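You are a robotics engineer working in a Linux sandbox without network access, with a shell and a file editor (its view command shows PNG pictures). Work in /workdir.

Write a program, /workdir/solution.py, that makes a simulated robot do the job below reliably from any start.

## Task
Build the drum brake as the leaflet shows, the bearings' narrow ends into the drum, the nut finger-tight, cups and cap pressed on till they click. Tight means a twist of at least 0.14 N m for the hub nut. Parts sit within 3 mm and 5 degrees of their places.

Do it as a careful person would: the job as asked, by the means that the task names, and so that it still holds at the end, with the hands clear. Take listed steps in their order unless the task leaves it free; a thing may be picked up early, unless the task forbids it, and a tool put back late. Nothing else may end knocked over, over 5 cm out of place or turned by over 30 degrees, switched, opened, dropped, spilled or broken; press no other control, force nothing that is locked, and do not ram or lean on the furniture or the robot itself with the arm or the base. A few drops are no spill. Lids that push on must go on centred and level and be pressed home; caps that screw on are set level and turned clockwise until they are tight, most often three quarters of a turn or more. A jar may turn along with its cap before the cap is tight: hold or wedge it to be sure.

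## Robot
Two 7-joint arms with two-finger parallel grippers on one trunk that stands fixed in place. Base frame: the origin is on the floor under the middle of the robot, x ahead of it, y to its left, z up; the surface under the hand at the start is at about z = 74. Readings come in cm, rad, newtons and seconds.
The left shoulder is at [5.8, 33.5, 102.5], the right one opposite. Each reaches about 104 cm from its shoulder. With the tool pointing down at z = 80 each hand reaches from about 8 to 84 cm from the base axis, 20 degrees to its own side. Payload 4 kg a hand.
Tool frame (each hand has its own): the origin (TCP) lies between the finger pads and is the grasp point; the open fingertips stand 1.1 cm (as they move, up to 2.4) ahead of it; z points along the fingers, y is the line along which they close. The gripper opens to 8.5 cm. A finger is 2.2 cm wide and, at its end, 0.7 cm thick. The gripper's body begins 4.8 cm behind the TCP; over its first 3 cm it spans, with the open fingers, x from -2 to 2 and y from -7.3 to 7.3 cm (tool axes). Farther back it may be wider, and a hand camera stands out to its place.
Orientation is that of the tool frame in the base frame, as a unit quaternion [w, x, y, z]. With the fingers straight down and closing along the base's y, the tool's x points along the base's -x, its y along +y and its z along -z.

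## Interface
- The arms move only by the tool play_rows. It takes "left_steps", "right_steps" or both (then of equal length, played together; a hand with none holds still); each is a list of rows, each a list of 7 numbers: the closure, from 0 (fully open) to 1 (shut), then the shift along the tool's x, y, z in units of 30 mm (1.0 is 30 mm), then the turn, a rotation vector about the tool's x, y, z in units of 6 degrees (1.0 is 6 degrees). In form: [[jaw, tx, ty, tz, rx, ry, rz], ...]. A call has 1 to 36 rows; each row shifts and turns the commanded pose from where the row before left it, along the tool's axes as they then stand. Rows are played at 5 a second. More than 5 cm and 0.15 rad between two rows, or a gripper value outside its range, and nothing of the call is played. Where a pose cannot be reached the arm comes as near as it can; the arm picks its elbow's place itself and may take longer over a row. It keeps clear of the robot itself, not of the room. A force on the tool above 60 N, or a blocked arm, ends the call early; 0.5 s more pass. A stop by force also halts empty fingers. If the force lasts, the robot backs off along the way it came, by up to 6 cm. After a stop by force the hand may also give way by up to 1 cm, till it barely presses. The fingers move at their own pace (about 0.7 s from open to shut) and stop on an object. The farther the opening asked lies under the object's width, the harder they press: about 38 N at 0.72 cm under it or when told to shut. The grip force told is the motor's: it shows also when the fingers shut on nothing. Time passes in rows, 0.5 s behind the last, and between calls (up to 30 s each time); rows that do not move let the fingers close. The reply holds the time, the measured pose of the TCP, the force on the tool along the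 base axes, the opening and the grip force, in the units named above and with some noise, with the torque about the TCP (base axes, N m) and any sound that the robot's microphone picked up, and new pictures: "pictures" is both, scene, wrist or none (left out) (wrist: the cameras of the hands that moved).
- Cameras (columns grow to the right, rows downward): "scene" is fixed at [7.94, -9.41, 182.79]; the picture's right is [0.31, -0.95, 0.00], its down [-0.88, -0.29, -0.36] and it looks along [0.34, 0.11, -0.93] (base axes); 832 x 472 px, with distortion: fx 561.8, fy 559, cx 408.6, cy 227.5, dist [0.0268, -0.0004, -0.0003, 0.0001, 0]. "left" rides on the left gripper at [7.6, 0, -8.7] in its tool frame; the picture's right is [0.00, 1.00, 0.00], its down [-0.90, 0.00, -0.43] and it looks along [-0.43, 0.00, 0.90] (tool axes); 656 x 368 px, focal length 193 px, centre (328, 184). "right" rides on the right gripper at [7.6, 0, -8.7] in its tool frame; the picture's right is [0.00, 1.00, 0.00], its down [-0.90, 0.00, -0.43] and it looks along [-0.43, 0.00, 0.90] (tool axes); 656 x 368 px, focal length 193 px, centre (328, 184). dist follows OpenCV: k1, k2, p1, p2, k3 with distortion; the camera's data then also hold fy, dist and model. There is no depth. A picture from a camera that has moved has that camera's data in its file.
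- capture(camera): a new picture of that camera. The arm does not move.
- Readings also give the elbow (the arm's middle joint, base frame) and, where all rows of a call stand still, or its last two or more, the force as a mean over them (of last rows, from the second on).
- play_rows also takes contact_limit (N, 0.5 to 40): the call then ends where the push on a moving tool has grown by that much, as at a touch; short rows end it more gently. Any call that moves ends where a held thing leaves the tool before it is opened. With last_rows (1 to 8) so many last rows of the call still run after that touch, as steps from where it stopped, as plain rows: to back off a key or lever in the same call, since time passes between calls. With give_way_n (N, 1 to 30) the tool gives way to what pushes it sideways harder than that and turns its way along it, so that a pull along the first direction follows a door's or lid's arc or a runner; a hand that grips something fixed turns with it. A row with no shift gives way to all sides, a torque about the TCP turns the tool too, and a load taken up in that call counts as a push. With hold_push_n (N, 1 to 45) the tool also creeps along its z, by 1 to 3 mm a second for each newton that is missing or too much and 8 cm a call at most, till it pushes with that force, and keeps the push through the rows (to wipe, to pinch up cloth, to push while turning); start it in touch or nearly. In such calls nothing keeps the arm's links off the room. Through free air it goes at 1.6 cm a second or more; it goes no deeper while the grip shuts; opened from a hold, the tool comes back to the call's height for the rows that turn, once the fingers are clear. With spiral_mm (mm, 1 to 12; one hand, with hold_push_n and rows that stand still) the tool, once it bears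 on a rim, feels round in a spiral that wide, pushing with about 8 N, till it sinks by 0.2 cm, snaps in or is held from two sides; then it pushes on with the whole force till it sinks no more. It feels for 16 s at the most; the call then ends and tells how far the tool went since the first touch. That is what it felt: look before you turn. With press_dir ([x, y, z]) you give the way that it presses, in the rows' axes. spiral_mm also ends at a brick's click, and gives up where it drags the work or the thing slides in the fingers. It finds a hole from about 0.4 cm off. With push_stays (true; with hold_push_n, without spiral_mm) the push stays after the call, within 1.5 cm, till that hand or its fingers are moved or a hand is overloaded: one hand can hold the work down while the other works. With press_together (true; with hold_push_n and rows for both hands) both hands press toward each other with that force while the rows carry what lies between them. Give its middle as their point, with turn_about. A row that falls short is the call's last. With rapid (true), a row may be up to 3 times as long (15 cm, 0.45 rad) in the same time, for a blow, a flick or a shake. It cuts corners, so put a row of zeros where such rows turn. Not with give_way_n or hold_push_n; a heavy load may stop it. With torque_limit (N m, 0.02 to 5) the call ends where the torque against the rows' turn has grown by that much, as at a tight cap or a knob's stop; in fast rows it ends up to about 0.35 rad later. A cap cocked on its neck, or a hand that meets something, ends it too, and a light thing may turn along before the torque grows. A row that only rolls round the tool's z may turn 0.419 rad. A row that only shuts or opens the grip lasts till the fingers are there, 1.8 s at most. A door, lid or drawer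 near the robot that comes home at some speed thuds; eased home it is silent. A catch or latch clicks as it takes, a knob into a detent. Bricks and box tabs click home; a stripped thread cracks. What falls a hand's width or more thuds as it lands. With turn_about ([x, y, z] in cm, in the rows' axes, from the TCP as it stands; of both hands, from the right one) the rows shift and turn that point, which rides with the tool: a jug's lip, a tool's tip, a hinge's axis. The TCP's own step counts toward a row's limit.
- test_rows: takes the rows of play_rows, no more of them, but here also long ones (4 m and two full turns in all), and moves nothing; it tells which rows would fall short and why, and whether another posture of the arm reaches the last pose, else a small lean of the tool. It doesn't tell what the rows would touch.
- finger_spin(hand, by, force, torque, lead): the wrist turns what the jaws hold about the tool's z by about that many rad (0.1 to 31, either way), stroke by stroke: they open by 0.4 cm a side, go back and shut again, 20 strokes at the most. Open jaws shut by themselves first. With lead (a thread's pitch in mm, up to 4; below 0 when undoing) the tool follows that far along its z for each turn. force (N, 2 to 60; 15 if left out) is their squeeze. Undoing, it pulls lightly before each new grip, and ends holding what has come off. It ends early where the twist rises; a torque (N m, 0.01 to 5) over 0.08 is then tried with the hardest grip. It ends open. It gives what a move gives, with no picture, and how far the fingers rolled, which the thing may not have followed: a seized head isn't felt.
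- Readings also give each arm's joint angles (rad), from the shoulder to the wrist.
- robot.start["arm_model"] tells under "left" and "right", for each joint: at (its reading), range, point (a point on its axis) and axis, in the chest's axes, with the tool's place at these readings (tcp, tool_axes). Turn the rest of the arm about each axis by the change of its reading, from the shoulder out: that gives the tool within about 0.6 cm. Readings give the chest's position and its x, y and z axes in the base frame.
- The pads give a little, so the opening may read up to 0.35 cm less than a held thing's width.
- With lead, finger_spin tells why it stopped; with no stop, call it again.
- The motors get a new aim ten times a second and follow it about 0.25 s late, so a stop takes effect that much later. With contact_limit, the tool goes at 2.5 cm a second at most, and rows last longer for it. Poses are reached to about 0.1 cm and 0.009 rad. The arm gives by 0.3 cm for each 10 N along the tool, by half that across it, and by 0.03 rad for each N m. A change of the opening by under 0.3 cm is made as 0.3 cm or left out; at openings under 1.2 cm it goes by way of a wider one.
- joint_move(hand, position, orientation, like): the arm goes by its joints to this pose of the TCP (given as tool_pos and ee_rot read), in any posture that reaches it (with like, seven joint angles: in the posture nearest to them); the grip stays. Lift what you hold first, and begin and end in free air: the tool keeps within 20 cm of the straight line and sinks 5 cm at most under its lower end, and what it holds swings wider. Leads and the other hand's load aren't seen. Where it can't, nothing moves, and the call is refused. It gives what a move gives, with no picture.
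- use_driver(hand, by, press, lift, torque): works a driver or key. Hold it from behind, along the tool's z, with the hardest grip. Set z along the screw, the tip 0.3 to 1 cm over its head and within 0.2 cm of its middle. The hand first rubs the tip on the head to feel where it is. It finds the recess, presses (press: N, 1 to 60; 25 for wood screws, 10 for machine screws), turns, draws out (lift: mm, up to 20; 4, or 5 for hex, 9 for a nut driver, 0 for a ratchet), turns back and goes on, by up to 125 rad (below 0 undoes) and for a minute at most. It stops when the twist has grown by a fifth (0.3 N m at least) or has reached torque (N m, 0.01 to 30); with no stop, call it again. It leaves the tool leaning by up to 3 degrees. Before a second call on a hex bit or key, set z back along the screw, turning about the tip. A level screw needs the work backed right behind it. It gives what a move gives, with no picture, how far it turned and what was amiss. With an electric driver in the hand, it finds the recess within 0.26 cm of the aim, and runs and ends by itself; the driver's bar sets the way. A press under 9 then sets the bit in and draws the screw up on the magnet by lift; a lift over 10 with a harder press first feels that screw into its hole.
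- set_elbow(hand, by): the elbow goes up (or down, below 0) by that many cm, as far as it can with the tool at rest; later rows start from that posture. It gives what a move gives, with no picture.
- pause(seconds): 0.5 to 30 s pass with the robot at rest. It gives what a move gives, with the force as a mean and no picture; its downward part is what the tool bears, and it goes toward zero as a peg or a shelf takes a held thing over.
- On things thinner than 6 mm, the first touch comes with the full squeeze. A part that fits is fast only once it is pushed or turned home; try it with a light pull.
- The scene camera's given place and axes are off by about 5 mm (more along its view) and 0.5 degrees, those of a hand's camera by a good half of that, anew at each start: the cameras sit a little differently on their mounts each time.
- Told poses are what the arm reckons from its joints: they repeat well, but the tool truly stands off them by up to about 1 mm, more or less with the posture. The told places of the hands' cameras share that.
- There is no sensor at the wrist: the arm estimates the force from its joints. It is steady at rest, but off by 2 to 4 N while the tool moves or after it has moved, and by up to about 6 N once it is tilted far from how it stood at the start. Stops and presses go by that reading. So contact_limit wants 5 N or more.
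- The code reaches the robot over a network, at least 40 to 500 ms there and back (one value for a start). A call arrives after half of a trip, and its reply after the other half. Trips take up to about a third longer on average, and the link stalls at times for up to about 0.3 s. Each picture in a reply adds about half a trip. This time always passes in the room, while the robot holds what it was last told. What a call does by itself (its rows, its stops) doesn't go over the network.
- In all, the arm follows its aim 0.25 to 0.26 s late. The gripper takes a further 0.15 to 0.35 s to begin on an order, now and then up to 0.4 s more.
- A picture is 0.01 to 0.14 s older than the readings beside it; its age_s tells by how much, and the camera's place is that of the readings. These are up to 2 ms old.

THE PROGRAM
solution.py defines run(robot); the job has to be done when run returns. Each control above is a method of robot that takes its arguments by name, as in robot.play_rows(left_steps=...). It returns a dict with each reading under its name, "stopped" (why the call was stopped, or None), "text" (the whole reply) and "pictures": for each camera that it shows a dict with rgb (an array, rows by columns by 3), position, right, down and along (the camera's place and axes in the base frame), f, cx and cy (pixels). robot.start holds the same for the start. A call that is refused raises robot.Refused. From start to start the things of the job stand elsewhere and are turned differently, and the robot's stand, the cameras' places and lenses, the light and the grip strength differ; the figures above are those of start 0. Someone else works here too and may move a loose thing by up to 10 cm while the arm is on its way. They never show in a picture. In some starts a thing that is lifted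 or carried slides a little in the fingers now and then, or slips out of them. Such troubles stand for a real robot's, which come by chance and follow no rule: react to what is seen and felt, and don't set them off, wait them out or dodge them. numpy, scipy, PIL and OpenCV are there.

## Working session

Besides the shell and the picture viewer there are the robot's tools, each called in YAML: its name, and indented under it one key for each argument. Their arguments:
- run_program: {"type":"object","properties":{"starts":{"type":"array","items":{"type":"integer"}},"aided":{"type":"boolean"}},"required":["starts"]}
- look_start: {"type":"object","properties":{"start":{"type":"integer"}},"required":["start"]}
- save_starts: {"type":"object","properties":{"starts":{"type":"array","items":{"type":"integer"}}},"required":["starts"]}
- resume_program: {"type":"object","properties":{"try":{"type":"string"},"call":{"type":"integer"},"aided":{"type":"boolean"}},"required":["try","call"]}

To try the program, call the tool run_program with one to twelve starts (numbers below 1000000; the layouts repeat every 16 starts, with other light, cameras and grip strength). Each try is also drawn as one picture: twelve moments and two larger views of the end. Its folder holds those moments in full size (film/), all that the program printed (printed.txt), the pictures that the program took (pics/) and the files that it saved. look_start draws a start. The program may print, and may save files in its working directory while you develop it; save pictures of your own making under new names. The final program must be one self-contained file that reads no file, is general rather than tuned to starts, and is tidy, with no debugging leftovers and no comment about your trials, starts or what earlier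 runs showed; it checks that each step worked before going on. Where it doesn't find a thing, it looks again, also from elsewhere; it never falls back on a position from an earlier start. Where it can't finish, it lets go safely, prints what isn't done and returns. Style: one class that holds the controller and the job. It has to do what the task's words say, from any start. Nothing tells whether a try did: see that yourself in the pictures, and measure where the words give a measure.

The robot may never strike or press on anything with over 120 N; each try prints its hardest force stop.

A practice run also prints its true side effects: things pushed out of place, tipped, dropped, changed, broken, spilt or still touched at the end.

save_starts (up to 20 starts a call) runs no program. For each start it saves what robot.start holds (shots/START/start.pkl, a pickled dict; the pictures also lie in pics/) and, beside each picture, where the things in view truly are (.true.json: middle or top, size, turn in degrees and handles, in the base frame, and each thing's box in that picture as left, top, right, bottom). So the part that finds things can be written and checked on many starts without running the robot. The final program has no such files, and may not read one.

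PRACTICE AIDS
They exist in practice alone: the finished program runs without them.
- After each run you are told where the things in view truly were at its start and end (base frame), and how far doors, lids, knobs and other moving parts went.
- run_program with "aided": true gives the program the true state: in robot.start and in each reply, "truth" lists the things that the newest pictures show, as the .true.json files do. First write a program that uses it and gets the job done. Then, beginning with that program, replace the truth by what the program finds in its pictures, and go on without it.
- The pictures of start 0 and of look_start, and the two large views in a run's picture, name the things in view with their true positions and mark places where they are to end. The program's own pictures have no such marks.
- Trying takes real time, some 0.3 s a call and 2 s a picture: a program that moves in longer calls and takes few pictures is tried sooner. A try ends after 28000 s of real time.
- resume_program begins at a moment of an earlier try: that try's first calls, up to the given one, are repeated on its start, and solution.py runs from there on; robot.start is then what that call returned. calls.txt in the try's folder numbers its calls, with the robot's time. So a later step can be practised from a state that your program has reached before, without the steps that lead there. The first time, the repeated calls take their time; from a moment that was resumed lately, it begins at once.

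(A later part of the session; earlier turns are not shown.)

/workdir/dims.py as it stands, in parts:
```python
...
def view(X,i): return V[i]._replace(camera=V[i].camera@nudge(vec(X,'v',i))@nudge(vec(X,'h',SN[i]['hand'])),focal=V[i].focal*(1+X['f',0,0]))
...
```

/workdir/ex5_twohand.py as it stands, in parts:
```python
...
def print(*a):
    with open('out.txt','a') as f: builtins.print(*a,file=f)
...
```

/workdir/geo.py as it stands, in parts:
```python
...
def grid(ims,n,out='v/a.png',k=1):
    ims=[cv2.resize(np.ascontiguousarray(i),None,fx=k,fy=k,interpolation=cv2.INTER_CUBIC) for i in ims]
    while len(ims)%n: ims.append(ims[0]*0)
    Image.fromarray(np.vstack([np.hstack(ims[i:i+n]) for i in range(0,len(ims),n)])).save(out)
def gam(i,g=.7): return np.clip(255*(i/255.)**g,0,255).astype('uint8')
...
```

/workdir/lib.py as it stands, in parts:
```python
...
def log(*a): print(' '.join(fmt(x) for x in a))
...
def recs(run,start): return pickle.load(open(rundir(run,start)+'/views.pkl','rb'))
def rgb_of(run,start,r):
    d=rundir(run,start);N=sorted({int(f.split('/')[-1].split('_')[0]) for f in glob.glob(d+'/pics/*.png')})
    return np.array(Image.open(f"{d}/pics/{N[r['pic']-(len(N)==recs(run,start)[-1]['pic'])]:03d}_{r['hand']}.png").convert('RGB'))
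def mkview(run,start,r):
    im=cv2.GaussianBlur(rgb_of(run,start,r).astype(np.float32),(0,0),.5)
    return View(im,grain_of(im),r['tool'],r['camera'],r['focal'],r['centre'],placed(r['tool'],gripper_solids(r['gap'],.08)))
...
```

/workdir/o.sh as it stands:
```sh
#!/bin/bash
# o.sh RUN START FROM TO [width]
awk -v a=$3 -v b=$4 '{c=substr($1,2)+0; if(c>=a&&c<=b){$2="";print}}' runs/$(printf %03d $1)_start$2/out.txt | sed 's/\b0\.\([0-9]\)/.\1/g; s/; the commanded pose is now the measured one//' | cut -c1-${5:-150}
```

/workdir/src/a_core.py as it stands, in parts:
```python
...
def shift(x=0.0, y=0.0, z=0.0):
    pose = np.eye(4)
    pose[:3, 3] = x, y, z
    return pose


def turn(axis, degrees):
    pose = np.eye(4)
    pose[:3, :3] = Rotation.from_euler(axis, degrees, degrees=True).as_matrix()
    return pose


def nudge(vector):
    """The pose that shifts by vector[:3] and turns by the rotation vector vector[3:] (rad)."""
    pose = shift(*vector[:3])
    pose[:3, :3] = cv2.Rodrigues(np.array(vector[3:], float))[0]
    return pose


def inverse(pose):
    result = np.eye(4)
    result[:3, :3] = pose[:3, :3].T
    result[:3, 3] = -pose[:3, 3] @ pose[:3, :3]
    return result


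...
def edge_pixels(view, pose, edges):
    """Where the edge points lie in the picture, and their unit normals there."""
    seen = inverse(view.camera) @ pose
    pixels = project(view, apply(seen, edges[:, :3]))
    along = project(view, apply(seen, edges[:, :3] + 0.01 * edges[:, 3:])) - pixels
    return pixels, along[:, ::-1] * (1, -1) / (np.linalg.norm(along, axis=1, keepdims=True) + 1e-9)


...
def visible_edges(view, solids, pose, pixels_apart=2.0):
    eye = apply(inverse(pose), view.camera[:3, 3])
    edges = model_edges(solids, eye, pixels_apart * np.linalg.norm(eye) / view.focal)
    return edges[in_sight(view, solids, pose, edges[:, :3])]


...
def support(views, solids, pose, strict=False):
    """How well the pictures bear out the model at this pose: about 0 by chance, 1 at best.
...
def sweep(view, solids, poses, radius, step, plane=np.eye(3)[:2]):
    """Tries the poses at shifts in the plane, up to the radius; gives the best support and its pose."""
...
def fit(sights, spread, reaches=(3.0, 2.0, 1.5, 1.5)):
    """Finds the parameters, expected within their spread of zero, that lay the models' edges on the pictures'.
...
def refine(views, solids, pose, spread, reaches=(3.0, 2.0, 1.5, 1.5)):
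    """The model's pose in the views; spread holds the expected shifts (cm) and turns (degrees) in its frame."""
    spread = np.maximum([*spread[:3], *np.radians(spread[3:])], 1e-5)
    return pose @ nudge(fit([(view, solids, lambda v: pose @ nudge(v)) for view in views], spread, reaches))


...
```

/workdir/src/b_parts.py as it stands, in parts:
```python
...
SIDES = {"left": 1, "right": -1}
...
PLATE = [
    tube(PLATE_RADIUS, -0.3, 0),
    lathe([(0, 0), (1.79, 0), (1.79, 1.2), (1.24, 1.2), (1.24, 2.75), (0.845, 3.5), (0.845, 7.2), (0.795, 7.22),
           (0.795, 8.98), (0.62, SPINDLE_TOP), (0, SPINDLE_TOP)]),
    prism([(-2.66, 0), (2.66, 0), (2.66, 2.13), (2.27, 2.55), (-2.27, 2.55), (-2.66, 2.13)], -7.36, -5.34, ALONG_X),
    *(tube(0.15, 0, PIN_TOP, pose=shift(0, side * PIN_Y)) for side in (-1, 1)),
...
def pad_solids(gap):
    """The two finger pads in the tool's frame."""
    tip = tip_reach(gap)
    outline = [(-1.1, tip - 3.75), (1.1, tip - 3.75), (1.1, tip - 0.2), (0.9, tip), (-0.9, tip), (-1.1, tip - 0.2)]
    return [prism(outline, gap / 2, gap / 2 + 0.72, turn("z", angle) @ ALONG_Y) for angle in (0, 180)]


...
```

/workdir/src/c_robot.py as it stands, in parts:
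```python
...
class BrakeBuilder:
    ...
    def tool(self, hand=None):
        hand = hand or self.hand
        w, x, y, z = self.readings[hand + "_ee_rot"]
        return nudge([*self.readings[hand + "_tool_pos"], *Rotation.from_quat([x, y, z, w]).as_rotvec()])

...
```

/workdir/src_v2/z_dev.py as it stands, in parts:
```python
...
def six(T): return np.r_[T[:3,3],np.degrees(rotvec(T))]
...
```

run_program:
  starts: [50,65,74,57,58,59,60,61,62,63]
  aided: true

```text
start 50: the program ran to its end; ended at 717 s after 280 calls; force stops 0; side effects: none; picture: runs/035_start50/film.png
truly, at the start (base frame, cm): wheel cylinder middle [30.8, -12.2, 75.8], turned -83.0 degrees; lined shoe middle [60.2, 15.6, 75.5], turned 85.0 degrees; hold-down spring middle [44.0, 11.3, 74.5], turned -55.0 degrees; lined shoe middle [52.8, 28.4, 75.5], turned 59.0 degrees; hold-down spring middle [34.1, 9.3, 74.5], turned -123.0 degrees; adjuster strut middle [31.3, 26.4, 74.8], turned -99.0 degrees; return spring middle [39.3, 29.7, 74.6], turned -78.0 degrees; large bearing middle [38.4, -21.5, 74.7], turned -60.0 degrees; hub drum middle [54.3, -17.0, 77.3], turned -96.0 degrees; small bearing middle [31.4, -19.2, 74.6], turned -95.0 degrees; thrust washer middle [39.8, -41.5, 75.3], turned -65.0 degrees; spring cup middle [41.1, 2.9, 74.4], turned -120.0 degrees; spring cup middle [40.5, 8.8, 74.4], turned -83.0 degrees; hub nut middle [38.9, -31.7, 74.6], turned -112.0 degrees; grease cap middle [64.6, -41.0, 75.9], turned -112.0 degrees
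truly, at the end (base frame, cm): wheel cylinder middle [60.5, 3.0, 80.8], turned 90.0 degrees; lined shoe middle [54.0, -2.7, 80.5], turned -90.0 degrees; hold-down spring middle [52.1, -1.2, 79.6], turned -121.0 degrees; lined shoe middle [54.0, 8.9, 80.5], turned 91.0 degrees; hold-down spring middle [54.0, 10.0, 81.3], turned -54.0 degrees; return spring middle [39.3, 29.7, 74.6], turned -78.0 degrees; large bearing middle [38.4, -21.5, 74.7], turned -60.0 degrees; hub drum middle [54.3, -17.0, 77.3], turned -96.0 degrees; small bearing middle [31.4, -19.2, 74.6], turned -95.0 degrees; thrust washer middle [39.8, -41.5, 75.3], turned -65.0 degrees; spring cup middle [41.1, 2.9, 74.4], turned -120.0 degrees; spring cup middle [40.5, 8.8, 74.4], turned -83.0 degrees; hub nut middle [38.9, -31.7, 74.6], turned -112.0 degrees; grease cap middle [64.6, -41.0, 75.9], turned -112.0 degrees; washer rest middle [39.8, -41.5, 74.6], turned -65.0 degrees
Stopped at the hold-down spring: the fingers met something on their way down. Not fitted: hold-down spring, spring cup, spring cup, strut, return spring, large bearing, drum, small bearing, washer, nut, cap.

start 65: the program ran to its end; ended at 1198 s after 484 calls; force stops 0; side effects: none; picture: runs/035_start65/film.png
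truly, at the start (base frame, cm): wheel cylinder middle [30.6, -11.4, 75.8], turned -92.0 degrees; lined shoe middle [50.7, 18.7, 75.5], turned 121.0 degrees; hold-down spring middle [40.1, 17.2, 74.5], turned -85.0 degrees; lined shoe middle [67.6, 31.9, 75.5], turned 78.0 degrees; hold-down spring middle [42.6, 7.7, 74.5], turned -122.0 degrees; adjuster strut middle [33.5, 20.4, 74.8], turned -83.0 degrees; return spring middle [47.3, 35.6, 74.6], turned -90.0 degrees; large bearing middle [33.8, -21.2, 74.7], turned -98.0 degrees; hub drum middle [49.9, -17.3, 77.3], turned -98.0 degrees; small bearing middle [35.1, -29.4, 74.6], turned -86.0 degrees; thrust washer middle [50.2, -36.0, 75.3], turned -89.0 degrees; spring cup middle [39.0, 7.0, 74.4], turned -86.0 degrees; spring cup middle [37.3, 0.9, 74.4], turned -123.0 degrees; hub nut middle [45.0, -35.0, 74.6], turned -125.0 degrees; grease cap middle [60.7, -40.5, 75.9], turned -61.0 degrees; leaflet middle [74.9, -8.5, 87.3], turned -95.0 degrees
truly, at the end (base frame, cm): wheel cylinder middle [60.4, 3.0, 80.8], turned 90.0 degrees; lined shoe middle [53.9, 8.8, 80.5], turned 89.0 degrees; hold-down spring middle [54.0, 9.9, 81.3], turned -31.0 degrees; lined shoe middle [54.1, -2.9, 80.5], turned -90.0 degrees; hold-down spring middle [54.0, -3.9, 81.3], turned 168.0 degrees; adjuster strut middle [33.5, 20.4, 74.8], turned -83.0 degrees; return spring middle [47.3, 35.6, 74.6], turned -90.0 degrees; large bearing middle [33.8, -21.2, 74.7], turned -98.0 degrees; hub drum middle [49.9, -17.3, 77.3], turned -98.0 degrees; small bearing middle [35.1, -29.4, 74.6], turned -86.0 degrees; thrust washer middle [50.2, -36.0, 75.3], turned -89.0 degrees; spring cup middle [56.3, 7.0, 79.8], turned 8.0 degrees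; spring cup middle [54.0, 10.0, 82.3], turned -68.0 degrees; hub nut middle [45.0, -35.0, 74.6], turned -125.0 degrees; grease cap middle [60.7, -40.5, 75.9], turned -61.0 degrees; washer rest middle [50.2, -36.0, 74.6], turned -89.0 degrees
Stopped at the spring cup: it is not to be seen. Not fitted: spring cup, strut, return spring, large bearing, drum, small bearing, washer, nut, cap.

start 74: the program ran to its end; ended at 735 s after 311 calls; force stops 0; side effects: none; picture: runs/035_start74/film.png
truly, at the start (base frame, cm): wheel cylinder middle [38.5, -9.2, 75.8], turned -88.0 degrees; lined shoe middle [57.1, 18.2, 75.5], turned 83.0 degrees; hold-down spring middle [30.4, 10.6, 74.5], turned -125.0 degrees; lined shoe middle [52.1, 31.7, 75.5], turned 76.0 degrees; hold-down spring middle [36.2, 2.8, 74.5], turned -96.0 degrees; adjuster strut middle [35.5, 34.1, 74.8], turned -87.0 degrees; return spring middle [39.8, 16.0, 74.6], turned -115.0 degrees; large bearing middle [36.8, -20.6, 74.7], turned -90.0 degrees; hub drum middle [52.5, -18.7, 77.3], turned -86.0 degrees; small bearing middle [38.1, -28.3, 74.6], turned -107.0 degrees; thrust washer middle [40.1, -35.0, 75.3], turned -52.0 degrees; spring cup middle [41.1, 1.6, 74.4], turned -62.0 degrees; spring cup middle [35.5, -15.6, 74.4], turned -104.0 degrees; hub nut middle [37.2, -40.8, 74.6], turned -105.0 degrees; grease cap middle [59.8, -42.0, 75.9], turned -123.0 degrees
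truly, at the end (base frame, cm): wheel cylinder middle [60.4, 3.0, 80.8], turned -90.0 degrees; lined shoe middle [54.1, 8.9, 80.5], turned 90.0 degrees; hold-down spring middle [53.9, 10.0, 81.3], turned -55.0 degrees; lined shoe middle [54.0, -2.8, 80.5], turned -90.0 degrees; adjuster strut middle [35.5, 34.1, 74.8], turned -87.0 degrees; return spring middle [39.8, 16.0, 74.6], turned -115.0 degrees; large bearing middle [36.8, -20.6, 74.7], turned -90.0 degrees; hub drum middle [52.5, -18.7, 77.3], turned -86.0 degrees; small bearing middle [38.1, -28.3, 74.6], turned -107.0 degrees; thrust washer middle [40.1, -35.0, 75.3], turned -52.0 degrees; hub nut middle [37.2, -40.8, 74.6], turned -105.0 degrees; grease cap middle [59.8, -42.0, 75.9], turned -123.0 degrees; washer rest middle [40.1, -35.0, 74.6], turned -52.0 degrees
Stopped at the hold-down spring: no hand can get at it. Not fitted: hold-down spring, spring cup, spring cup, strut, return spring, large bearing, drum, small bearing, washer, nut, cap.

start 57: the program ran to its end; ended at 1203 s after 525 calls; force stops 0; side effects: none; picture: runs/035_start57/film.png
truly, at the start (base frame, cm): wheel cylinder middle [40.1, -13.1, 75.8], turned -82.0 degrees; lined shoe middle [51.1, 18.5, 75.5], turned 75.0 degrees; hold-down spring middle [37.4, 11.5, 74.5], turned -79.0 degrees; lined shoe middle [55.5, 33.0, 75.5], turned 111.0 degrees; hold-down spring middle [38.9, 7.5, 74.5], turned -114.0 degrees; adjuster strut middle [43.6, 36.7, 74.8], turned -92.0 degrees; return spring middle [33.2, 21.8, 74.6], turned -71.0 degrees; large bearing middle [36.0, -20.1, 74.7], turned -82.0 degrees; hub drum middle [57.8, -23.2, 77.3], turned -88.0 degrees; small bearing middle [35.7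, -29.3, 74.6], turned -87.0 degrees; thrust washer middle [55.4, -38.1, 75.3], turned -79.0 degrees; spring cup middle [29.8, 3.3, 74.4], turned -88.0 degrees; spring cup middle [40.4, 1.1, 74.4], turned -57.0 degrees; hub nut middle [40.0, -40.6, 74.6], turned -103.0 degrees; grease cap middle [67.5, -38.5, 75.9], turned -90.0 degrees
truly, at the end (base frame, cm): hub drum middle [54.0, 2.9, 82.6], turned -90.0 degrees; grease cap middle [54.0, 2.9, 87.1], turned -80.0 degrees; washer rest middle [55.4, -38.1, 74.6], turned -79.0 degrees
The brake is built.

start 58: the program ran to its end; ended at 837 s after 397 calls; force stops 0; side effects: none; picture: runs/035_start58/film.png
truly, at the start (base frame, cm): wheel cylinder middle [38.5, -9.2, 75.8], turned -88.0 degrees; lined shoe middle [57.1, 18.2, 75.5], turned 83.0 degrees; hold-down spring middle [30.4, 10.6, 74.5], turned -125.0 degrees; lined shoe middle [52.1, 31.7, 75.5], turned 76.0 degrees; hold-down spring middle [36.2, 2.8, 74.5], turned -96.0 degrees; adjuster strut middle [35.5, 34.1, 74.8], turned -87.0 degrees; return spring middle [39.8, 16.0, 74.6], turned -115.0 degrees; large bearing middle [36.8, -20.6, 74.7], turned -90.0 degrees; hub drum middle [52.5, -18.7, 77.3], turned -86.0 degrees; small bearing middle [38.1, -28.3, 74.6], turned -107.0 degrees; thrust washer middle [40.1, -35.0, 75.3], turned -52.0 degrees; spring cup middle [41.1, 1.6, 74.4], turned -62.0 degrees; spring cup middle [35.5, -15.6, 74.4], turned -104.0 degrees; hub nut middle [37.2, -40.8, 74.6], turned -105.0 degrees; grease cap middle [59.8, -42.0, 75.9], turned -123.0 degrees; washer rest middle [40.1, -35.0, 74.6], turned -52.0 degrees
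truly, at the end (base frame, cm): wheel cylinder middle [60.4, 3.0, 80.8], turned 88.0 degrees; lined shoe middle [53.9, -2.9, 80.5], turned -89.0 degrees; hold-down spring middle [54.0, 9.9, 81.3], turned -64.0 degrees; lined shoe middle [53.9, 8.7, 80.5], turned 90.0 degrees; adjuster strut middle [58.0, 3.0, 81.5], turned -90.0 degrees; return spring middle [49.7, 2.9, 81.3], turned -90.0 degrees; large bearing middle [52.3, -0.4, 81.1], turned -53.0 degrees; hub drum middle [52.5, -18.7, 77.3], turned -86.0 degrees; small bearing middle [38.1, -28.3, 74.6], turned -107.0 degrees; thrust washer middle [40.1, -35.0, 75.3], turned -52.0 degrees; spring cup middle [54.0, 10.0, 82.3], turned 23.0 degrees; spring cup middle [54.0, -4.0, 82.3], turned -157.0 degrees; hub nut middle [37.2, -40.8, 74.6], turned -105.0 degrees; grease cap middle [59.8, -42.0, 75.9], turned -123.0 degrees; washer rest middle [40.1, -35.0, 74.6], turned -52.0 degrees
Stopped at the large bearing: it is not to be seen. Not fitted: large bearing, drum, small bearing, washer, nut, cap.

start 59: the program ran to its end; ended at 1599 s after 663 calls; force stops 0; side effects: none; picture: runs/035_start59/film.png
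truly, at the start (base frame, cm): wheel cylinder middle [40.9, -6.1, 75.8], turned -89.0 degrees; lined shoe middle [60.8, 16.4, 75.5], turned 79.0 degrees; hold-down spring middle [40.5, 1.1, 74.5], turned -93.0 degrees; lined shoe middle [61.6, 34.0, 75.5], turned 74.0 degrees; hold-down spring middle [36.9, 8.7, 74.5], turned -75.0 degrees; adjuster strut middle [45.0, 18.6, 74.8], turned -83.0 degrees; return spring middle [33.8, 28.0, 74.6], turned -125.0 degrees; large bearing middle [33.9, -13.5, 74.7], turned -68.0 degrees; hub drum middle [52.0, -22.7, 77.3], turned -98.0 degrees; small bearing middle [37.0, -26.8, 74.6], turned -80.0 degrees; thrust washer middle [54.9, -38.2, 75.3], turned -86.0 degrees; spring cup middle [42.0, 5.7, 74.4], turned -54.0 degrees; spring cup middle [36.7, -4.1, 74.4], turned -76.0 degrees; hub nut middle [45.0, -41.1, 74.6], turned -127.0 degrees; grease cap middle [66.9, -38.7, 75.9], turned -74.0 degrees; washer rest middle [54.9, -38.2, 74.6], turned -86.0 degrees
truly, at the end (base frame, cm): hub drum middle [54.0, 3.0, 82.6], turned -90.0 degrees; small bearing middle [54.0, 3.0, 85.2], turned 180.0 degrees; thrust washer middle [54.0, 3.0, 86.0], turned -1.0 degrees; hub nut middle [54.0, 3.0, 86.9], turned -90.0 degrees; grease cap middle [55.3, -2.6, 86.5], turned -98.0 degrees; washer rest middle [54.9, -38.2, 74.6], turned -86.0 degrees
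Stopped at the cap: it is not to be seen. Not fitted: cap.

start 60: the program ran to its end; ended at 676 s after 257 calls; force stops 0; side effects: none; picture: runs/035_start60/film.png
truly, at the start (base frame, cm): wheel cylinder middle [31.3, -14.0, 75.8], turned -90.0 degrees; lined shoe middle [59.4, 20.1, 75.5], turned 90.0 degrees; hold-down spring middle [46.5, 19.0, 74.5], turned -77.0 degrees; lined shoe middle [50.7, 34.0, 75.5], turned 72.0 degrees; hold-down spring middle [40.6, 13.1, 74.5], turned -118.0 degrees; adjuster strut middle [32.2, 25.4, 74.8], turned -76.0 degrees; return spring middle [38.1, 24.1, 74.6], turned -84.0 degrees; large bearing middle [31.8, -21.9, 74.7], turned -89.0 degrees; hub drum middle [51.7, -20.4, 77.3], turned -100.0 degrees; small bearing middle [32.6, -29.2, 74.6], turned -113.0 degrees; thrust washer middle [46.3, -37.3, 75.3], turned -89.0 degrees; spring cup middle [31.6, 0.9, 74.4], turned -115.0 degrees; spring cup middle [30.1, 6.3, 74.4], turned -74.0 degrees; hub nut middle [39.5, -35.8, 74.6], turned -75.0 degrees; grease cap middle [64.4, -38.4, 75.9], turned -109.0 degrees
truly, at the end (base frame, cm): wheel cylinder middle [60.4, 3.0, 80.8], turned -90.0 degrees; lined shoe middle [54.0, 8.8, 80.5], turned 89.0 degrees; hold-down spring middle [54.0, 9.9, 81.3], turned -26.0 degrees; lined shoe middle [54.0, -2.8, 80.5], turned -90.0 degrees; hold-down spring middle [49.1, 7.7, 81.4], turned -62.0 degrees; adjuster strut middle [32.2, 25.4, 74.8], turned -76.0 degrees; return spring middle [38.1, 24.1, 74.6], turned -84.0 degrees; large bearing middle [31.8, -21.9, 74.7], turned -89.0 degrees; hub drum middle [51.7, -20.4, 77.3], turned -100.0 degrees; small bearing middle [32.6, -29.2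, 74.6], turned -113.0 degrees; thrust washer middle [46.3, -37.3, 75.3], turned -89.0 degrees; spring cup middle [31.6, 0.9, 74.4], turned -115.0 degrees; spring cup middle [30.1, 6.3, 74.4], turned -74.0 degrees; hub nut middle [39.5, -35.8, 74.6], turned -75.0 degrees; grease cap middle [64.4, -38.4, 75.9], turned -109.0 degrees; washer rest middle [46.3, -37.3, 74.6], turned -89.0 degrees
Stopped at the hold-down spring: no hand can get at it. Not fitted: hold-down spring, spring cup, spring cup, strut, return spring, large bearing, drum, small bearing, washer, nut, cap.

start 61: the program ran to its end; ended at 572 s after 229 calls; force stops 0; side effects: none; picture: runs/035_start61/film.png
truly, at the start (base frame, cm): wheel cylinder middle [40.3, -8.2, 75.8], turned -75.0 degrees; lined shoe middle [52.4, 18.1, 75.5], turned 74.0 degrees; hold-down spring middle [39.5, 14.0, 74.5], turned -129.0 degrees; lined shoe middle [51.6, 31.4, 75.5], turned 80.0 degrees; hold-down spring middle [41.5, 0.0, 74.5], turned -98.0 degrees; adjuster strut middle [34.9, 20.6, 74.8], turned -91.0 degrees; return spring middle [39.9, 31.7, 74.6], turned -98.0 degrees; large bearing middle [33.2, -21.7, 74.7], turned -94.0 degrees; hub drum middle [56.6, -21.8, 77.3], turned -100.0 degrees; small bearing middle [40.8, -28.2, 74.6], turned -115.0 degrees; thrust washer middle [48.0, -41.1, 75.3], turned -87.0 degrees; spring cup middle [38.9, 4.3, 74.4], turned -59.0 degrees; spring cup middle [31.2, -4.1, 74.4], turned -83.0 degrees; hub nut middle [34.0, -35.2, 74.6], turned -82.0 degrees; grease cap middle [56.9, -37.9, 75.9], turned -92.0 degrees
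truly, at the end (base frame, cm): wheel cylinder middle [60.4, 3.0, 80.8], turned 90.0 degrees; lined shoe middle [54.0, 8.8, 80.5], turned 90.0 degrees; hold-down spring middle [31.6, 10.5, 74.5], turned -123.0 degrees; lined shoe middle [54.0, -2.7, 80.5], turned -90.0 degrees; hold-down spring middle [50.5, 3.9, 79.7], turned 2.0 degrees; adjuster strut middle [34.9, 20.6, 74.8], turned -91.0 degrees; return spring middle [39.9, 31.7, 74.6], turned -98.0 degrees; large bearing middle [33.2, -21.7, 74.7], turned -94.0 degrees; hub drum middle [56.6, -21.8, 77.3], turned -100.0 degrees; small bearing middle [40.8, -28.2, 74.6], turned -115.0 degrees; thrust washer middle [48.0, -41.1, 75.3], turned -87.0 degrees; spring cup middle [38.9, 4.3, 74.4], turned -59.0 degrees; spring cup middle [31.2, -4.1, 74.4], turned -83.0 degrees; hub nut middle [34.0, -35.2, 74.6], turned -82.0 degrees; grease cap middle [56.9, -37.9, 75.9], turned -92.0 degrees; washer rest middle [48.0, -41.1, 74.6], turned -87.0 degrees
Stopped at the hold-down spring: no hand can get at it. Not fitted: hold-down spring, hold-down spring, spring cup, spring cup, strut, return spring, large bearing, drum, small bearing, washer, nut, cap.

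start 62: the program ran to its end; ended at 743 s after 273 calls; force stops 0; side effects: none; picture: runs/035_start62/film.png
truly, at the start (base frame, cm): wheel cylinder middle [34.7, -11.5, 75.8], turned -75.0 degrees; lined shoe middle [57.2, 16.8, 75.5], turned 98.0 degrees; hold-down spring middle [39.5, 12.1, 74.5], turned -60.0 degrees; lined shoe middle [65.1, 27.9, 75.5], turned 86.0 degrees; hold-down spring middle [46.5, 17.5, 74.5], turned -130.0 degrees; adjuster strut middle [34.9, 30.3, 74.8], turned -107.0 degrees; return spring middle [40.9, 33.3, 74.6], turned -93.0 degrees; large bearing middle [32.9, -22.4, 74.7], turned -79.0 degrees; hub drum middle [50.9, -17.8, 77.3], turned -101.0 degrees; small bearing middle [34.1, -29.4, 74.6], turned -79.0 degrees; thrust washer middle [41.8, -32.9, 75.3], turned -91.0 degrees; spring cup middle [30.4, 10.0, 74.4], turned -114.0 degrees; spring cup middle [34.2, -2.5, 74.4], turned -96.0 degrees; hub nut middle [38.8, -37.9, 74.6], turned -69.0 degrees; grease cap middle [51.0, -42.5, 75.9], turned -78.0 degrees; washer rest middle [41.8, -32.9, 74.6], turned -91.0 degrees
truly, at the end (base frame, cm): wheel cylinder middle [60.4, 3.0, 80.8], turned 90.0 degrees; lined shoe middle [54.0, -2.8, 80.5], turned -89.0 degrees; hold-down spring middle [54.0, 9.9, 81.3], turned 0.0 degrees; lined shoe middle [53.9, 8.9, 80.5], turned 89.0 degrees; hold-down spring middle [56.6, 1.9, 79.6], turned 145.0 degrees; adjuster strut middle [34.9, 30.3, 74.8], turned -107.0 degrees; return spring middle [40.9, 33.3, 74.6], turned -93.0 degrees; large bearing middle [32.9, -22.4, 74.7], turned -79.0 degrees; hub drum middle [50.9, -17.8, 77.3], turned -101.0 degrees; small bearing middle [34.1, -29.4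, 74.6], turned -79.0 degrees; thrust washer middle [41.8, -32.9, 75.3], turned -91.0 degrees; spring cup middle [30.4, 10.0, 74.4], turned -114.0 degrees; spring cup middle [34.2, -2.5, 74.4], turned -96.0 degrees; hub nut middle [38.8, -37.9, 74.6], turned -69.0 degrees; grease cap middle [51.0, -42.5, 75.9], turned -78.0 degrees; washer rest middle [41.8, -32.9, 74.6], turned -91.0 degrees
Stopped at the hold-down spring: no hand can get at it. Not fitted: hold-down spring, spring cup, spring cup, strut, return spring, large bearing, drum, small bearing, washer, nut, cap.

start 63: the program ran to its end; ended at 596 s after 257 calls; force stops 0; side effects: none; picture: runs/035_start63/film.png
truly, at the start (base frame, cm): wheel cylinder middle [32.6, -13.4, 75.8], turned -63.0 degrees; lined shoe middle [58.6, 18.1, 75.5], turned 86.0 degrees; hold-down spring middle [44.7, 14.4, 74.5], turned -113.0 degrees; lined shoe middle [58.7, 31.2, 75.5], turned 93.0 degrees; hold-down spring middle [30.4, 2.3, 74.5], turned -65.0 degrees; adjuster strut middle [45.4, 26.5, 74.8], turned -109.0 degrees; return spring middle [33.9, 27.5, 74.6], turned -65.0 degrees; large bearing middle [37.0, -22.1, 74.7], turned -76.0 degrees; hub drum middle [54.2, -19.4, 77.3], turned -103.0 degrees; small bearing middle [31.3, -29.3, 74.6], turned -91.0 degrees; thrust washer middle [46.1, -36.1, 75.3], turned -80.0 degrees; spring cup middle [39.8, 10.1, 74.4], turned -66.0 degrees; spring cup middle [42.1, -2.4, 74.4], turned -60.0 degrees; hub nut middle [38.1, -36.1, 74.6], turned -96.0 degrees; grease cap middle [52.6, -41.7, 75.9], turned -84.0 degrees
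truly, at the end (base frame, cm): wheel cylinder middle [60.4, 3.0, 80.8], turned -90.0 degrees; lined shoe middle [53.9, 8.8, 80.5], turned 90.0 degrees; hold-down spring middle [53.3, -1.1, 79.6], turned 176.0 degrees; lined shoe middle [54.1, -2.7, 80.5], turned -90.0 degrees; hold-down spring middle [54.0, 9.9, 81.3], turned 15.0 degrees; adjuster strut middle [45.4, 26.5, 74.8], turned -109.0 degrees; return spring middle [33.9, 27.5, 74.6], turned -65.0 degrees; hub drum middle [54.2, -19.4, 77.3], turned -103.0 degrees; small bearing middle [31.3, -29.3, 74.6], turned -91.0 degrees; thrust washer middle [46.1, -36.1, 75.3], turned -80.0 degrees; spring cup middle [39.8, 10.1, 74.4], turned -66.0 degrees; spring cup middle [42.1, -2.4, 74.4], turned -60.0 degrees; hub nut middle [38.1, -36.1, 74.6], turned -96.0 degrees; grease cap middle [52.6, -41.7, 75.9], turned -84.0 degrees; washer rest middle [46.1, -36.1, 74.6], turned -80.0 degrees
Stopped at the hold-down spring: no hand can get at it. Not fitted: hold-down spring, spring cup, spring cup, strut, return spring, large bearing, drum, small bearing, washer, nut, cap.
```

```bash
cd /workdir; for d in runs/035_*; do echo == $d; grep -E "STEP .* [0]$|DROP|astray|SETBACK" $d/out.txt | awk '/STEP/{s=$5" "$6;n=0;next} /dropped/{next} {if(n++<4){$2="";$3="";print (n==1?s:"   "),$0}}' | sed 's/NOTE //; s/\.\([0-9]\)0/.\1/g'| cut -c1-130; done
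```

```text
== runs/035_start50
hold-down spring c129   DROP [52.2 -1.1 89.5] TRUE [52.1, -1.2] foot 79.0 yaw -121.0 tilt 0
    c154   astray [[0.66 52.1 -1.2 79.1] [0.66 52.1 -1.2 79.1] [0.29 52.8 -1.0 80.8]]
    c158   SETBACK the fingers met something on their way down
    c183   astray [[0.78 52.1 -1.1 79.0] [0.78 52.1 -1.1 79.0] [0.78 52.1 -1.1 79.0]]
== runs/035_start57
nut 0 c385   DROP [52.6 -1.8 89.4] TRUE [51.9, -1.9] foot 83.6 yaw -27.0 tilt 0
    c410   astray [[0.79 51.9 -1.9 83.6] [0.79 51.9 -1.9 83.6] [0.79 51.9 -1.9 83.6]]
    c420   SETBACK it has to be laid down in the open for a proper hold
cap 0 c472   DROP [56.5 -4.1 89.6] TRUE [56.4, -4.1] foot 83.6 yaw -110.0 tilt 0
    c497   astray [[0.64 56.4 -4.1 83.6] [0.64 56.4 -4.1 83.6] [0.64 56.4 -4.1 83.6]]
== runs/035_start58
shoe 0 c59   SETBACK it is no longer where it was
large bearing c267   DROP [50.5 -1.8 89.5] TRUE [51.0, -1.9] foot 80.4 yaw -46.0 tilt 21
    c292   astray [[0.39 50.8 -1.9 80.7] [0.38 50.8 -1.9 80.7] [0.34 50.8 -1.9 80.7]]
    c292   SETBACK no hand can get at it
    c317   astray [[0.25 50.6 -2.2 80.7] [0.23 52.4 -3.6 79.1] [0.22 51.1 -2.3 80.7]]
== runs/035_start59
hold-down spring c119   SETBACK the fingers met something on their way down
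spring cup c188   SETBACK the fingers met something on their way down
    c213   SETBACK it has to be laid down in the open for a proper hold
return spring c272   SETBACK it is no longer where it was
nut 0 c459   DROP [53.0 -1.4 89.5] TRUE [53.1, -1.5] foot 83.6 yaw -34.0 tilt 0
    c484   astray [[0.73 53.0 -1.4 83.3] [0.73 53.0 -1.4 83.3] [0.73 53.0 -1.4 83.3]]
    c493   SETBACK it has to be laid down in the open for a proper hold
cap 0 c541   SETBACK it has slid in the fingers
    c563   DROP [55.3 -2.4 89.4] TRUE [55.5, -2.5] foot 83.1 yaw -95.0 tilt 25
    c588   astray [[0.34 55.2 -2.6 83.3] [0.34 55.1 -2.7 83.3] [0.34 55.2 -2.6 83.3]]
    c595   SETBACK it is no longer where it was
== runs/035_start60
hold-down spring c131   DROP [47.8 3.8 89.4] TRUE [49.1, 7.7] foot 80.4 yaw -62.0 tilt 90
    c156   astray [[0.44 49.0 7.7 80.6] [0.43 49.0 7.7 80.6] [0.02 49.3 7.7 79.0]]
    c156   SETBACK no hand can get at it
    c181   astray [[0.37 49.0 7.9 80.6] [0.36 49.1 7.9 80.6] [0.29 49.1 7.6 80.6]]
== runs/035_start61
hold-down spring c97   SETBACK it is no longer where it was
    c128   DROP [48.3 5.7 89.4] TRUE [50.5, 3.9] foot 78.8 yaw 2.0 tilt 90
    c153   astray [[0.6 50.4 3.8 79.0] [0.6 50.4 3.8 79.0] [0.33 50.3 4.0 80.7]]
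    c153   SETBACK no hand can get at it
== runs/035_start62
wheel cylinder c41   SETBACK it is no longer where it was
hold-down spring c147   DROP [52.9 -1.6 89.3] TRUE [56.6, 1.9] foot 79.0 yaw 145.0 tilt 0
    c172   astray [[0.73 56.5 1.9 79.1] [0.73 56.5 1.9 79.1] [0.33 56.7 1.9 80.7]]
    c172   SETBACK no hand can get at it
    c197   astray [[0.8 56.4 2.0 78.9] [0.79 56.4 2.0 78.9] [0.79 56.4 2.0 78.9]]
== runs/035_start63
hold-down spring c131   DROP [53.0 -2.3 89.3] TRUE [53.3, -1.1] foot 79.0 yaw 176.0 tilt 0
    c156   astray [[0.64 53.2 -1.2 79.0] [0.63 53.2 -1.2 79.0] [0.35 60.3 3.3 80.7]]
    c156   SETBACK no hand can get at it
    c181   astray [[0.82 53.2 -1.1 78.9] [0.82 53.2 -1.1 78.9] [0.82 53.2 -1.1 78.9]]
== runs/035_start65
spring cup c150   DROP [49.5 9.2 89.3] TRUE [56.3, 7.0] foot 78.7 yaw 8.0 tilt 90
    c185   SETBACK the arm fell short
    c210   astray [[0.31 56.4 7.3 79.0] [0.24 56.3 6.9 79.0] [0.23 56.4 7.0 79.0]]
    c212   SETBACK it is no longer where it was
spring cup c351   astray [[0.26 56.2 6.8 79.0] [0.24 56.3 6.5 79.0] [0.2 56.6 6.6 79.0]]
    c351   SETBACK it is not to be seen
    c376   astray [[0.34 56.3 7.3 79.0] [0.26 56.3 6.9 79.0] [0.25 56.4 7.0 79.0]]
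    c378   SETBACK it is no longer where it was
== runs/035_start74
wheel cylinder c40   SETBACK it is no longer where it was
    c66   SETBACK it has to be laid down in the open for a proper hold
hold-down spring c148   DROP [46.1 7.0 89.4] TRUE [41.8, 9.3] foot 73.8 yaw -101.0 tilt 90
hold-down spring c185   SETBACK it is no longer where it was
    c203   SETBACK it is no longer where it was
    c234   DROP [51.2 -1.2 89.4] TRUE [51.3, 0.8] foot 78.7 yaw -154.0 tilt 90
    c259   astray [[0.43 51.3 0.7 79.0] [0.43 51.3 0.7 79.0] [0.12 51.0 1.2 80.7]]
```

```bash
cd /workdir; grep -H calibrated runs/02[58]_*/out.txt runs/03[35]_*/out.txt | tr -d '[]' | awk '{print $1,$5,$6,$9,$15}' | sed 's/runs\///; s/\/out.txt:c[0-9]*//' | sort -k5 -n | awk '{a[NR]=$0} END{for(i=1;i<=NR;i++) if(i<=10||i>NR-6) print a[i]; print NR}'; ./o.sh 35 59 112 120; ./o.sh 35 50 154 158
```

```text
035_start59 left 0.71 -8.63 78.73
035_start62 left 0.79 -8.00 78.89
035_start63 left 0.76 -8.89 78.91
028_start23 left 0.75 -9.00 78.95
033_start49 left 0.78 -8.86 78.95
033_start54 left 0.74 -8.89 78.95
035_start60 left 0.75 -8.62 78.95
035_start74 left 0.77 -8.77 78.95
025_start26 left 0.69 -8.95 78.97
028_start26 left 0.68 -8.96 78.97
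028_start28 right 0.76 -9.04 79.09
028_start23 right 0.75 -8.38 79.10
033_start44 left 0.73 -8.39 79.10
033_start46 right 0.75 -8.31 79.10
035_start50 right 0.71 -8.46 79.10
028_start25 right 0.77 -8.56 79.14
74
c114  t234 RESULT .72 [.06 .03 .21 .32 .63 .00] TRUE [54.1, 10.0] foot 80.7 yaw -4.0 tilt 0
c114  t234 STEP hold-down spring 0
c114  t234 grasp right .85 yaw -10.00 lean .00
c117  t244 inspect 1.00 .67 61 moved [.13 -.10 -.00] TRUE [40.5, 1.1] foot 74.0 yaw -93.0 tilt 0 [40.67 1.08 -.00]
c117  t244 grasp right .65 yaw -10.00 lean .00
c119  t248 SETBACK the fingers met something on their way down
c119  t248 STEP hold-down spring 1
c154  t352 NOTE astray [[.66 52.10 -1.20 79.10] [.66 52.10 -1.20 79.10] [.29 52.80 -1.00 80.80]]
c154  t352 grasp right 15.40 yaw .01 lean .00
c156  t359 NOTE lies [22.40]
c156  t359 inspect 1.00 .58 61 moved [-.04 .09 .00] TRUE [52.1, -1.2] foot 79.0 yaw -121.0 tilt 0 [52.11 -1.12 .01]
c156  t359 grasp right 15.03 yaw .01 lean .00
c158  t363 SETBACK the fingers met something on their way down
c158  t363 STEP hold-down spring 2
```

```bash
cd /workdir && python3 - <<'E'
from lib import *
ims=[]
for run,n in((35,59),(35,62)):
  R=recs(run,n);last=R[12]
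  for r in (R[5],R[10]):
    h=r['hand'];v=mkview(run,n,r)._replace(camera=r['tool']@last['mount'][h],screens=[])
    e=visible_edges(v,pad_solids(r['gap']),r['tool'],1.5);px=edge_pixels(v,r['tool'],e)[0]
    im=cv2.resize(gam(rgb_of(run,n,r))[200:310,180:480],None,fx=2.4,fy=2.4,interpolation=cv2.INTER_CUBIC)
    for p in px: cv2.circle(im,(int((p[0]-180+.5)*2.4),int((p[1]-200+.5)*2.4)),0,(0,255,0),1)
    ims.append(im);print(run,n,h,r['gap'],r['focal'],r['centre'],six(last['mount'][h]),last['plates'][h][:3,3])
grid(ims,2,k=1)
E
```

```text
35 59 left 8.53 192.7 [327.5 183.5] [  7.33  -0.29  -8.63 -19.62 -19.85  88.41] [53.93  3.01 78.73]
35 59 right 8.53 192.7 [327.5 183.5] [  7.44   0.18  -8.83 -19.59 -20.06  88.29] [53.98  3.02 79.05]
35 62 left 8.52 192.7 [327.5 183.5] [  7.6    0.18  -8.   -19.54 -20.29  88.37] [53.84  3.05 78.89]
35 62 right 8.52 192.7 [327.5 183.5] [  7.56   0.05  -8.25 -20.41 -20.08  88.44] [53.95  3.03 79.06]
```

View /workdir/v/a.png

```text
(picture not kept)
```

```bash
cd /workdir && nproc && cat > t17.py <<'E'
from lib import *
from multiprocessing import Pool
cv2.setNumThreads(1)
def joint(views,pads,mount,plate):
    views=[v._replace(camera=v.tool@mount) for v in views]
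    plate=sweep(views[-1],PLATE,[plate@turn('z',y) for y in range(-6,7)],1.5,.08)[1]
    def sights(view,index):
        def shown(v,pose): return view.camera@inverse(view.camera@nudge(v[:6]))@pose
        return [(view._replace(screens=[]),pads,lambda v:shown(v,view.tool)),(view,PLATE,lambda v:shown(v,shift(*v[index:index+3])@plate@nudge(v[6:12])))]
    spread=[0.3]*3+[0.01]*3+[0.5]*3+[1e-5,1e-5,0.05]+[0.03]*3*len(views)
    val=fit([s for k,v in enumerate(views) for s in sights(v,12+3*k)],spread,(4,3,2,1.5,1.5))
    return mount@nudge(val[:6]),plate@nudge(val[6:12])
def one(a):
    run,n,h=a;R=[r for r in recs(run,n) if r['by'][-1]=='calibrate' and r['hand']==h][:5]
    if len(R)<5: return None
    views=[mkview(run,n,r) for r in R];pads=pad_solids(R[-1]['gap']);t=time.time()
    own=[v._replace(camera=inverse(v.tool)@v.camera,screens=[]) for v in views]
    mean=own[0]._replace(grain=np.mean([v.grain for v in views],0))
    T=[refine(own,pads,sweep(mean,pads,[shift(z=z)],1.0,.06)[1],(.3,.3,.3,.6,.6,.6)) for z in np.arange(-1,1.1,.2)]
    S=[support(own,pads,p,True) for p in T];best=T[int(np.argmax(S))]
    m,p=joint(views,pads,inverse(best)@own[0].camera,shift(54,3,79))
    s=support([v._replace(camera=m) for v in own],pads,np.eye(4),True)
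    return (run,n,h,*p[:3,3],max(S),s,time.time()-t,recs(run,n)[-1]['plates'][h][2,3])
J=[(int(d[5:8]),int(d.split('start')[1]),h) for d in glob.glob('runs/02[58]_*')+glob.glob('runs/03[35]_*') for h in SIDES]
with Pool(4) as P: O=[o for o in P.map(one,J) if o]
O.sort(key=lambda o:o[5])
for o in O[:5]+O[-3:]: log(*o)
A=np.array([o[3:] for o in O]);print(A.mean(0),A.std(0)*10,A.min(0),A.max(0),sep='\n')
E
OMP_NUM_THREADS=1 timeout 560 python3 t17.py
```

```text
2
35 62 left 53.84 3.05 78.89 0.42 0.42 3.94 78.89
35 63 left 53.97 2.94 78.91 0.40 0.37 1.92 78.91
35 74 left 53.84 2.99 78.93 0.40 0.38 4.06 78.95
28 23 left 54.05 3.02 78.94 0.40 0.38 4.40 78.95
28 28 left 53.98 3.00 78.95 0.40 0.39 4.54 79.00
28 26 left 53.97 2.95 79.52 0.30 0.27 4.32 78.97
33 44 left 53.98 2.96 79.55 0.31 0.27 3.97 79.10
25 33 right 53.82 2.90 79.61 0.33 0.29 4.30 79.00
[53.98  3.01 79.04  0.4   0.38  4.02 79.02]
[0.48 0.46 1.26 0.33 0.39 6.42 0.57]
[53.82  2.9  78.89  0.3   0.25  1.8  78.73]
[54.1   3.12 79.61  0.45  0.45  4.69 79.14]
```

```bash
cd /workdir && cat > t18.py <<'E'
from lib import *
for run,n,h in ((28,26,'left'),(25,33,'right'),(35,59,'left')):
    R=[r for r in recs(run,n) if r['by'][-1]=='calibrate' and r['hand']==h][:5]
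    views=[mkview(run,n,r) for r in R];pads=pad_solids(R[-1]['gap'])
    own=[v._replace(camera=inverse(v.tool)@v.camera,screens=[]) for v in views]
    mean=own[0]._replace(grain=np.mean([v.grain for v in views],0))
    old=own[0].camera@inverse(recs(run,n)[-1]['mount'][h]);log('old',six(old),support(own,pads,old,True),support(own,pads,old))
    for z in np.arange(-1,1.1,.2):
        s,p=sweep(mean,pads,[shift(z=z)],1.0,.06);q=refine(own,pads,p,(.3,.3,.3,.6,.6,.6))
        if s>.4: log(s,p[:3,3],'->',six(q),support(own,pads,q,True),support(own,pads,q))
E
python3 t18.py
```

```text
old [-0.11 0.15 0.14 0.12 -0.55 0.15] 0.27 0.44
0.42 [0.00 0.12 -0.20] -> [-0.07 0.15 0.01 0.22 -0.26 0.21] 0.26 0.46
0.46 [0.00 0.12 -0.00] -> [-0.07 0.15 0.01 0.22 -0.19 0.21] 0.26 0.46
0.48 [-0.24 0.12 0.20] -> [-0.15 0.16 0.16 0.28 1.05 0.33] 0.27 0.50
old [0.01 -0.03 0.03 0.12 0.32 -0.03] 0.29 0.53
0.40 [0.24 0.00 -0.40] -> [0.20 -0.03 -0.36 0.24 -0.26 0.17] 0.21 0.41
0.48 [0.24 0.00 -0.20] -> [0.20 -0.03 -0.14 0.18 0.16 0.14] 0.27 0.49
0.52 [0.06 -0.06 -0.00] -> [0.13 -0.02 0.01 0.21 1.46 0.07] 0.28 0.53
0.44 [0.06 -0.06 0.20] -> [0.12 -0.15 0.12 -0.68 1.56 -2.14] 0.28 0.45
0.41 [-0.36 0.24 0.40] -> [-0.42 0.25 0.46 0.64 0.39 0.40] 0.31 0.43
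0.41 [-0.48 0.30 0.60] -> [-0.44 0.27 0.62 0.27 -0.23 0.65] 0.33 0.41
old [0.27 0.43 -0.13 -0.18 -0.38 0.00] 0.23 0.48
0.48 [0.06 0.42 -0.00] -> [0.02 0.44 0.07 -0.16 -0.71 -0.06] 0.44 0.59
0.41 [0.00 0.42 0.20] -> [0.02 0.44 0.07 -0.15 -0.69 -0.06] 0.44 0.59
```

```bash
cd /workdir && python3 - <<'E'
from lib import *
ims=[]
for run,n,h in ((28,26,'left'),(25,33,'right'),(33,44,'left'),(33,49,'left')):
    R=[r for r in recs(run,n) if r['by'][-1]=='calibrate' and r['hand']==h][:5];last=recs(run,n)[-1];r=R[-1]
    v=mkview(run,n,r)._replace(camera=r['tool']@last['mount'][h],screens=[])
    e=visible_edges(v,pad_solids(r['gap']),r['tool'],2.5);px=edge_pixels(v,r['tool'],e)[0]
    a=np.mean([rgb_of(run,n,q) for q in R],0);a=((a/255)**.5*330).clip(0,255).astype(np.uint8)
    im=cv2.resize(a[195:310,180:480],None,fx=4,fy=4,interpolation=cv2.INTER_CUBIC)
    for p in px: cv2.circle(im,(int((p[0]-180+.5)*4),int((p[1]-195+.5)*4)),1,(0,255,0),-1)
    ims.append(np.hstack([im[:,50:400],im[:,800:1150]]));print([q['gap'] for q in R])
grid(ims,2,k=1)
E
```

```text
[8.52, 8.52, 8.52, 8.52, 8.52]
[8.51, 8.51, 8.51, 8.51, 8.51]
[8.52, 8.52, 8.52, 8.52, 8.52]
[8.51, 8.51, 8.51, 8.51, 8.51]
```

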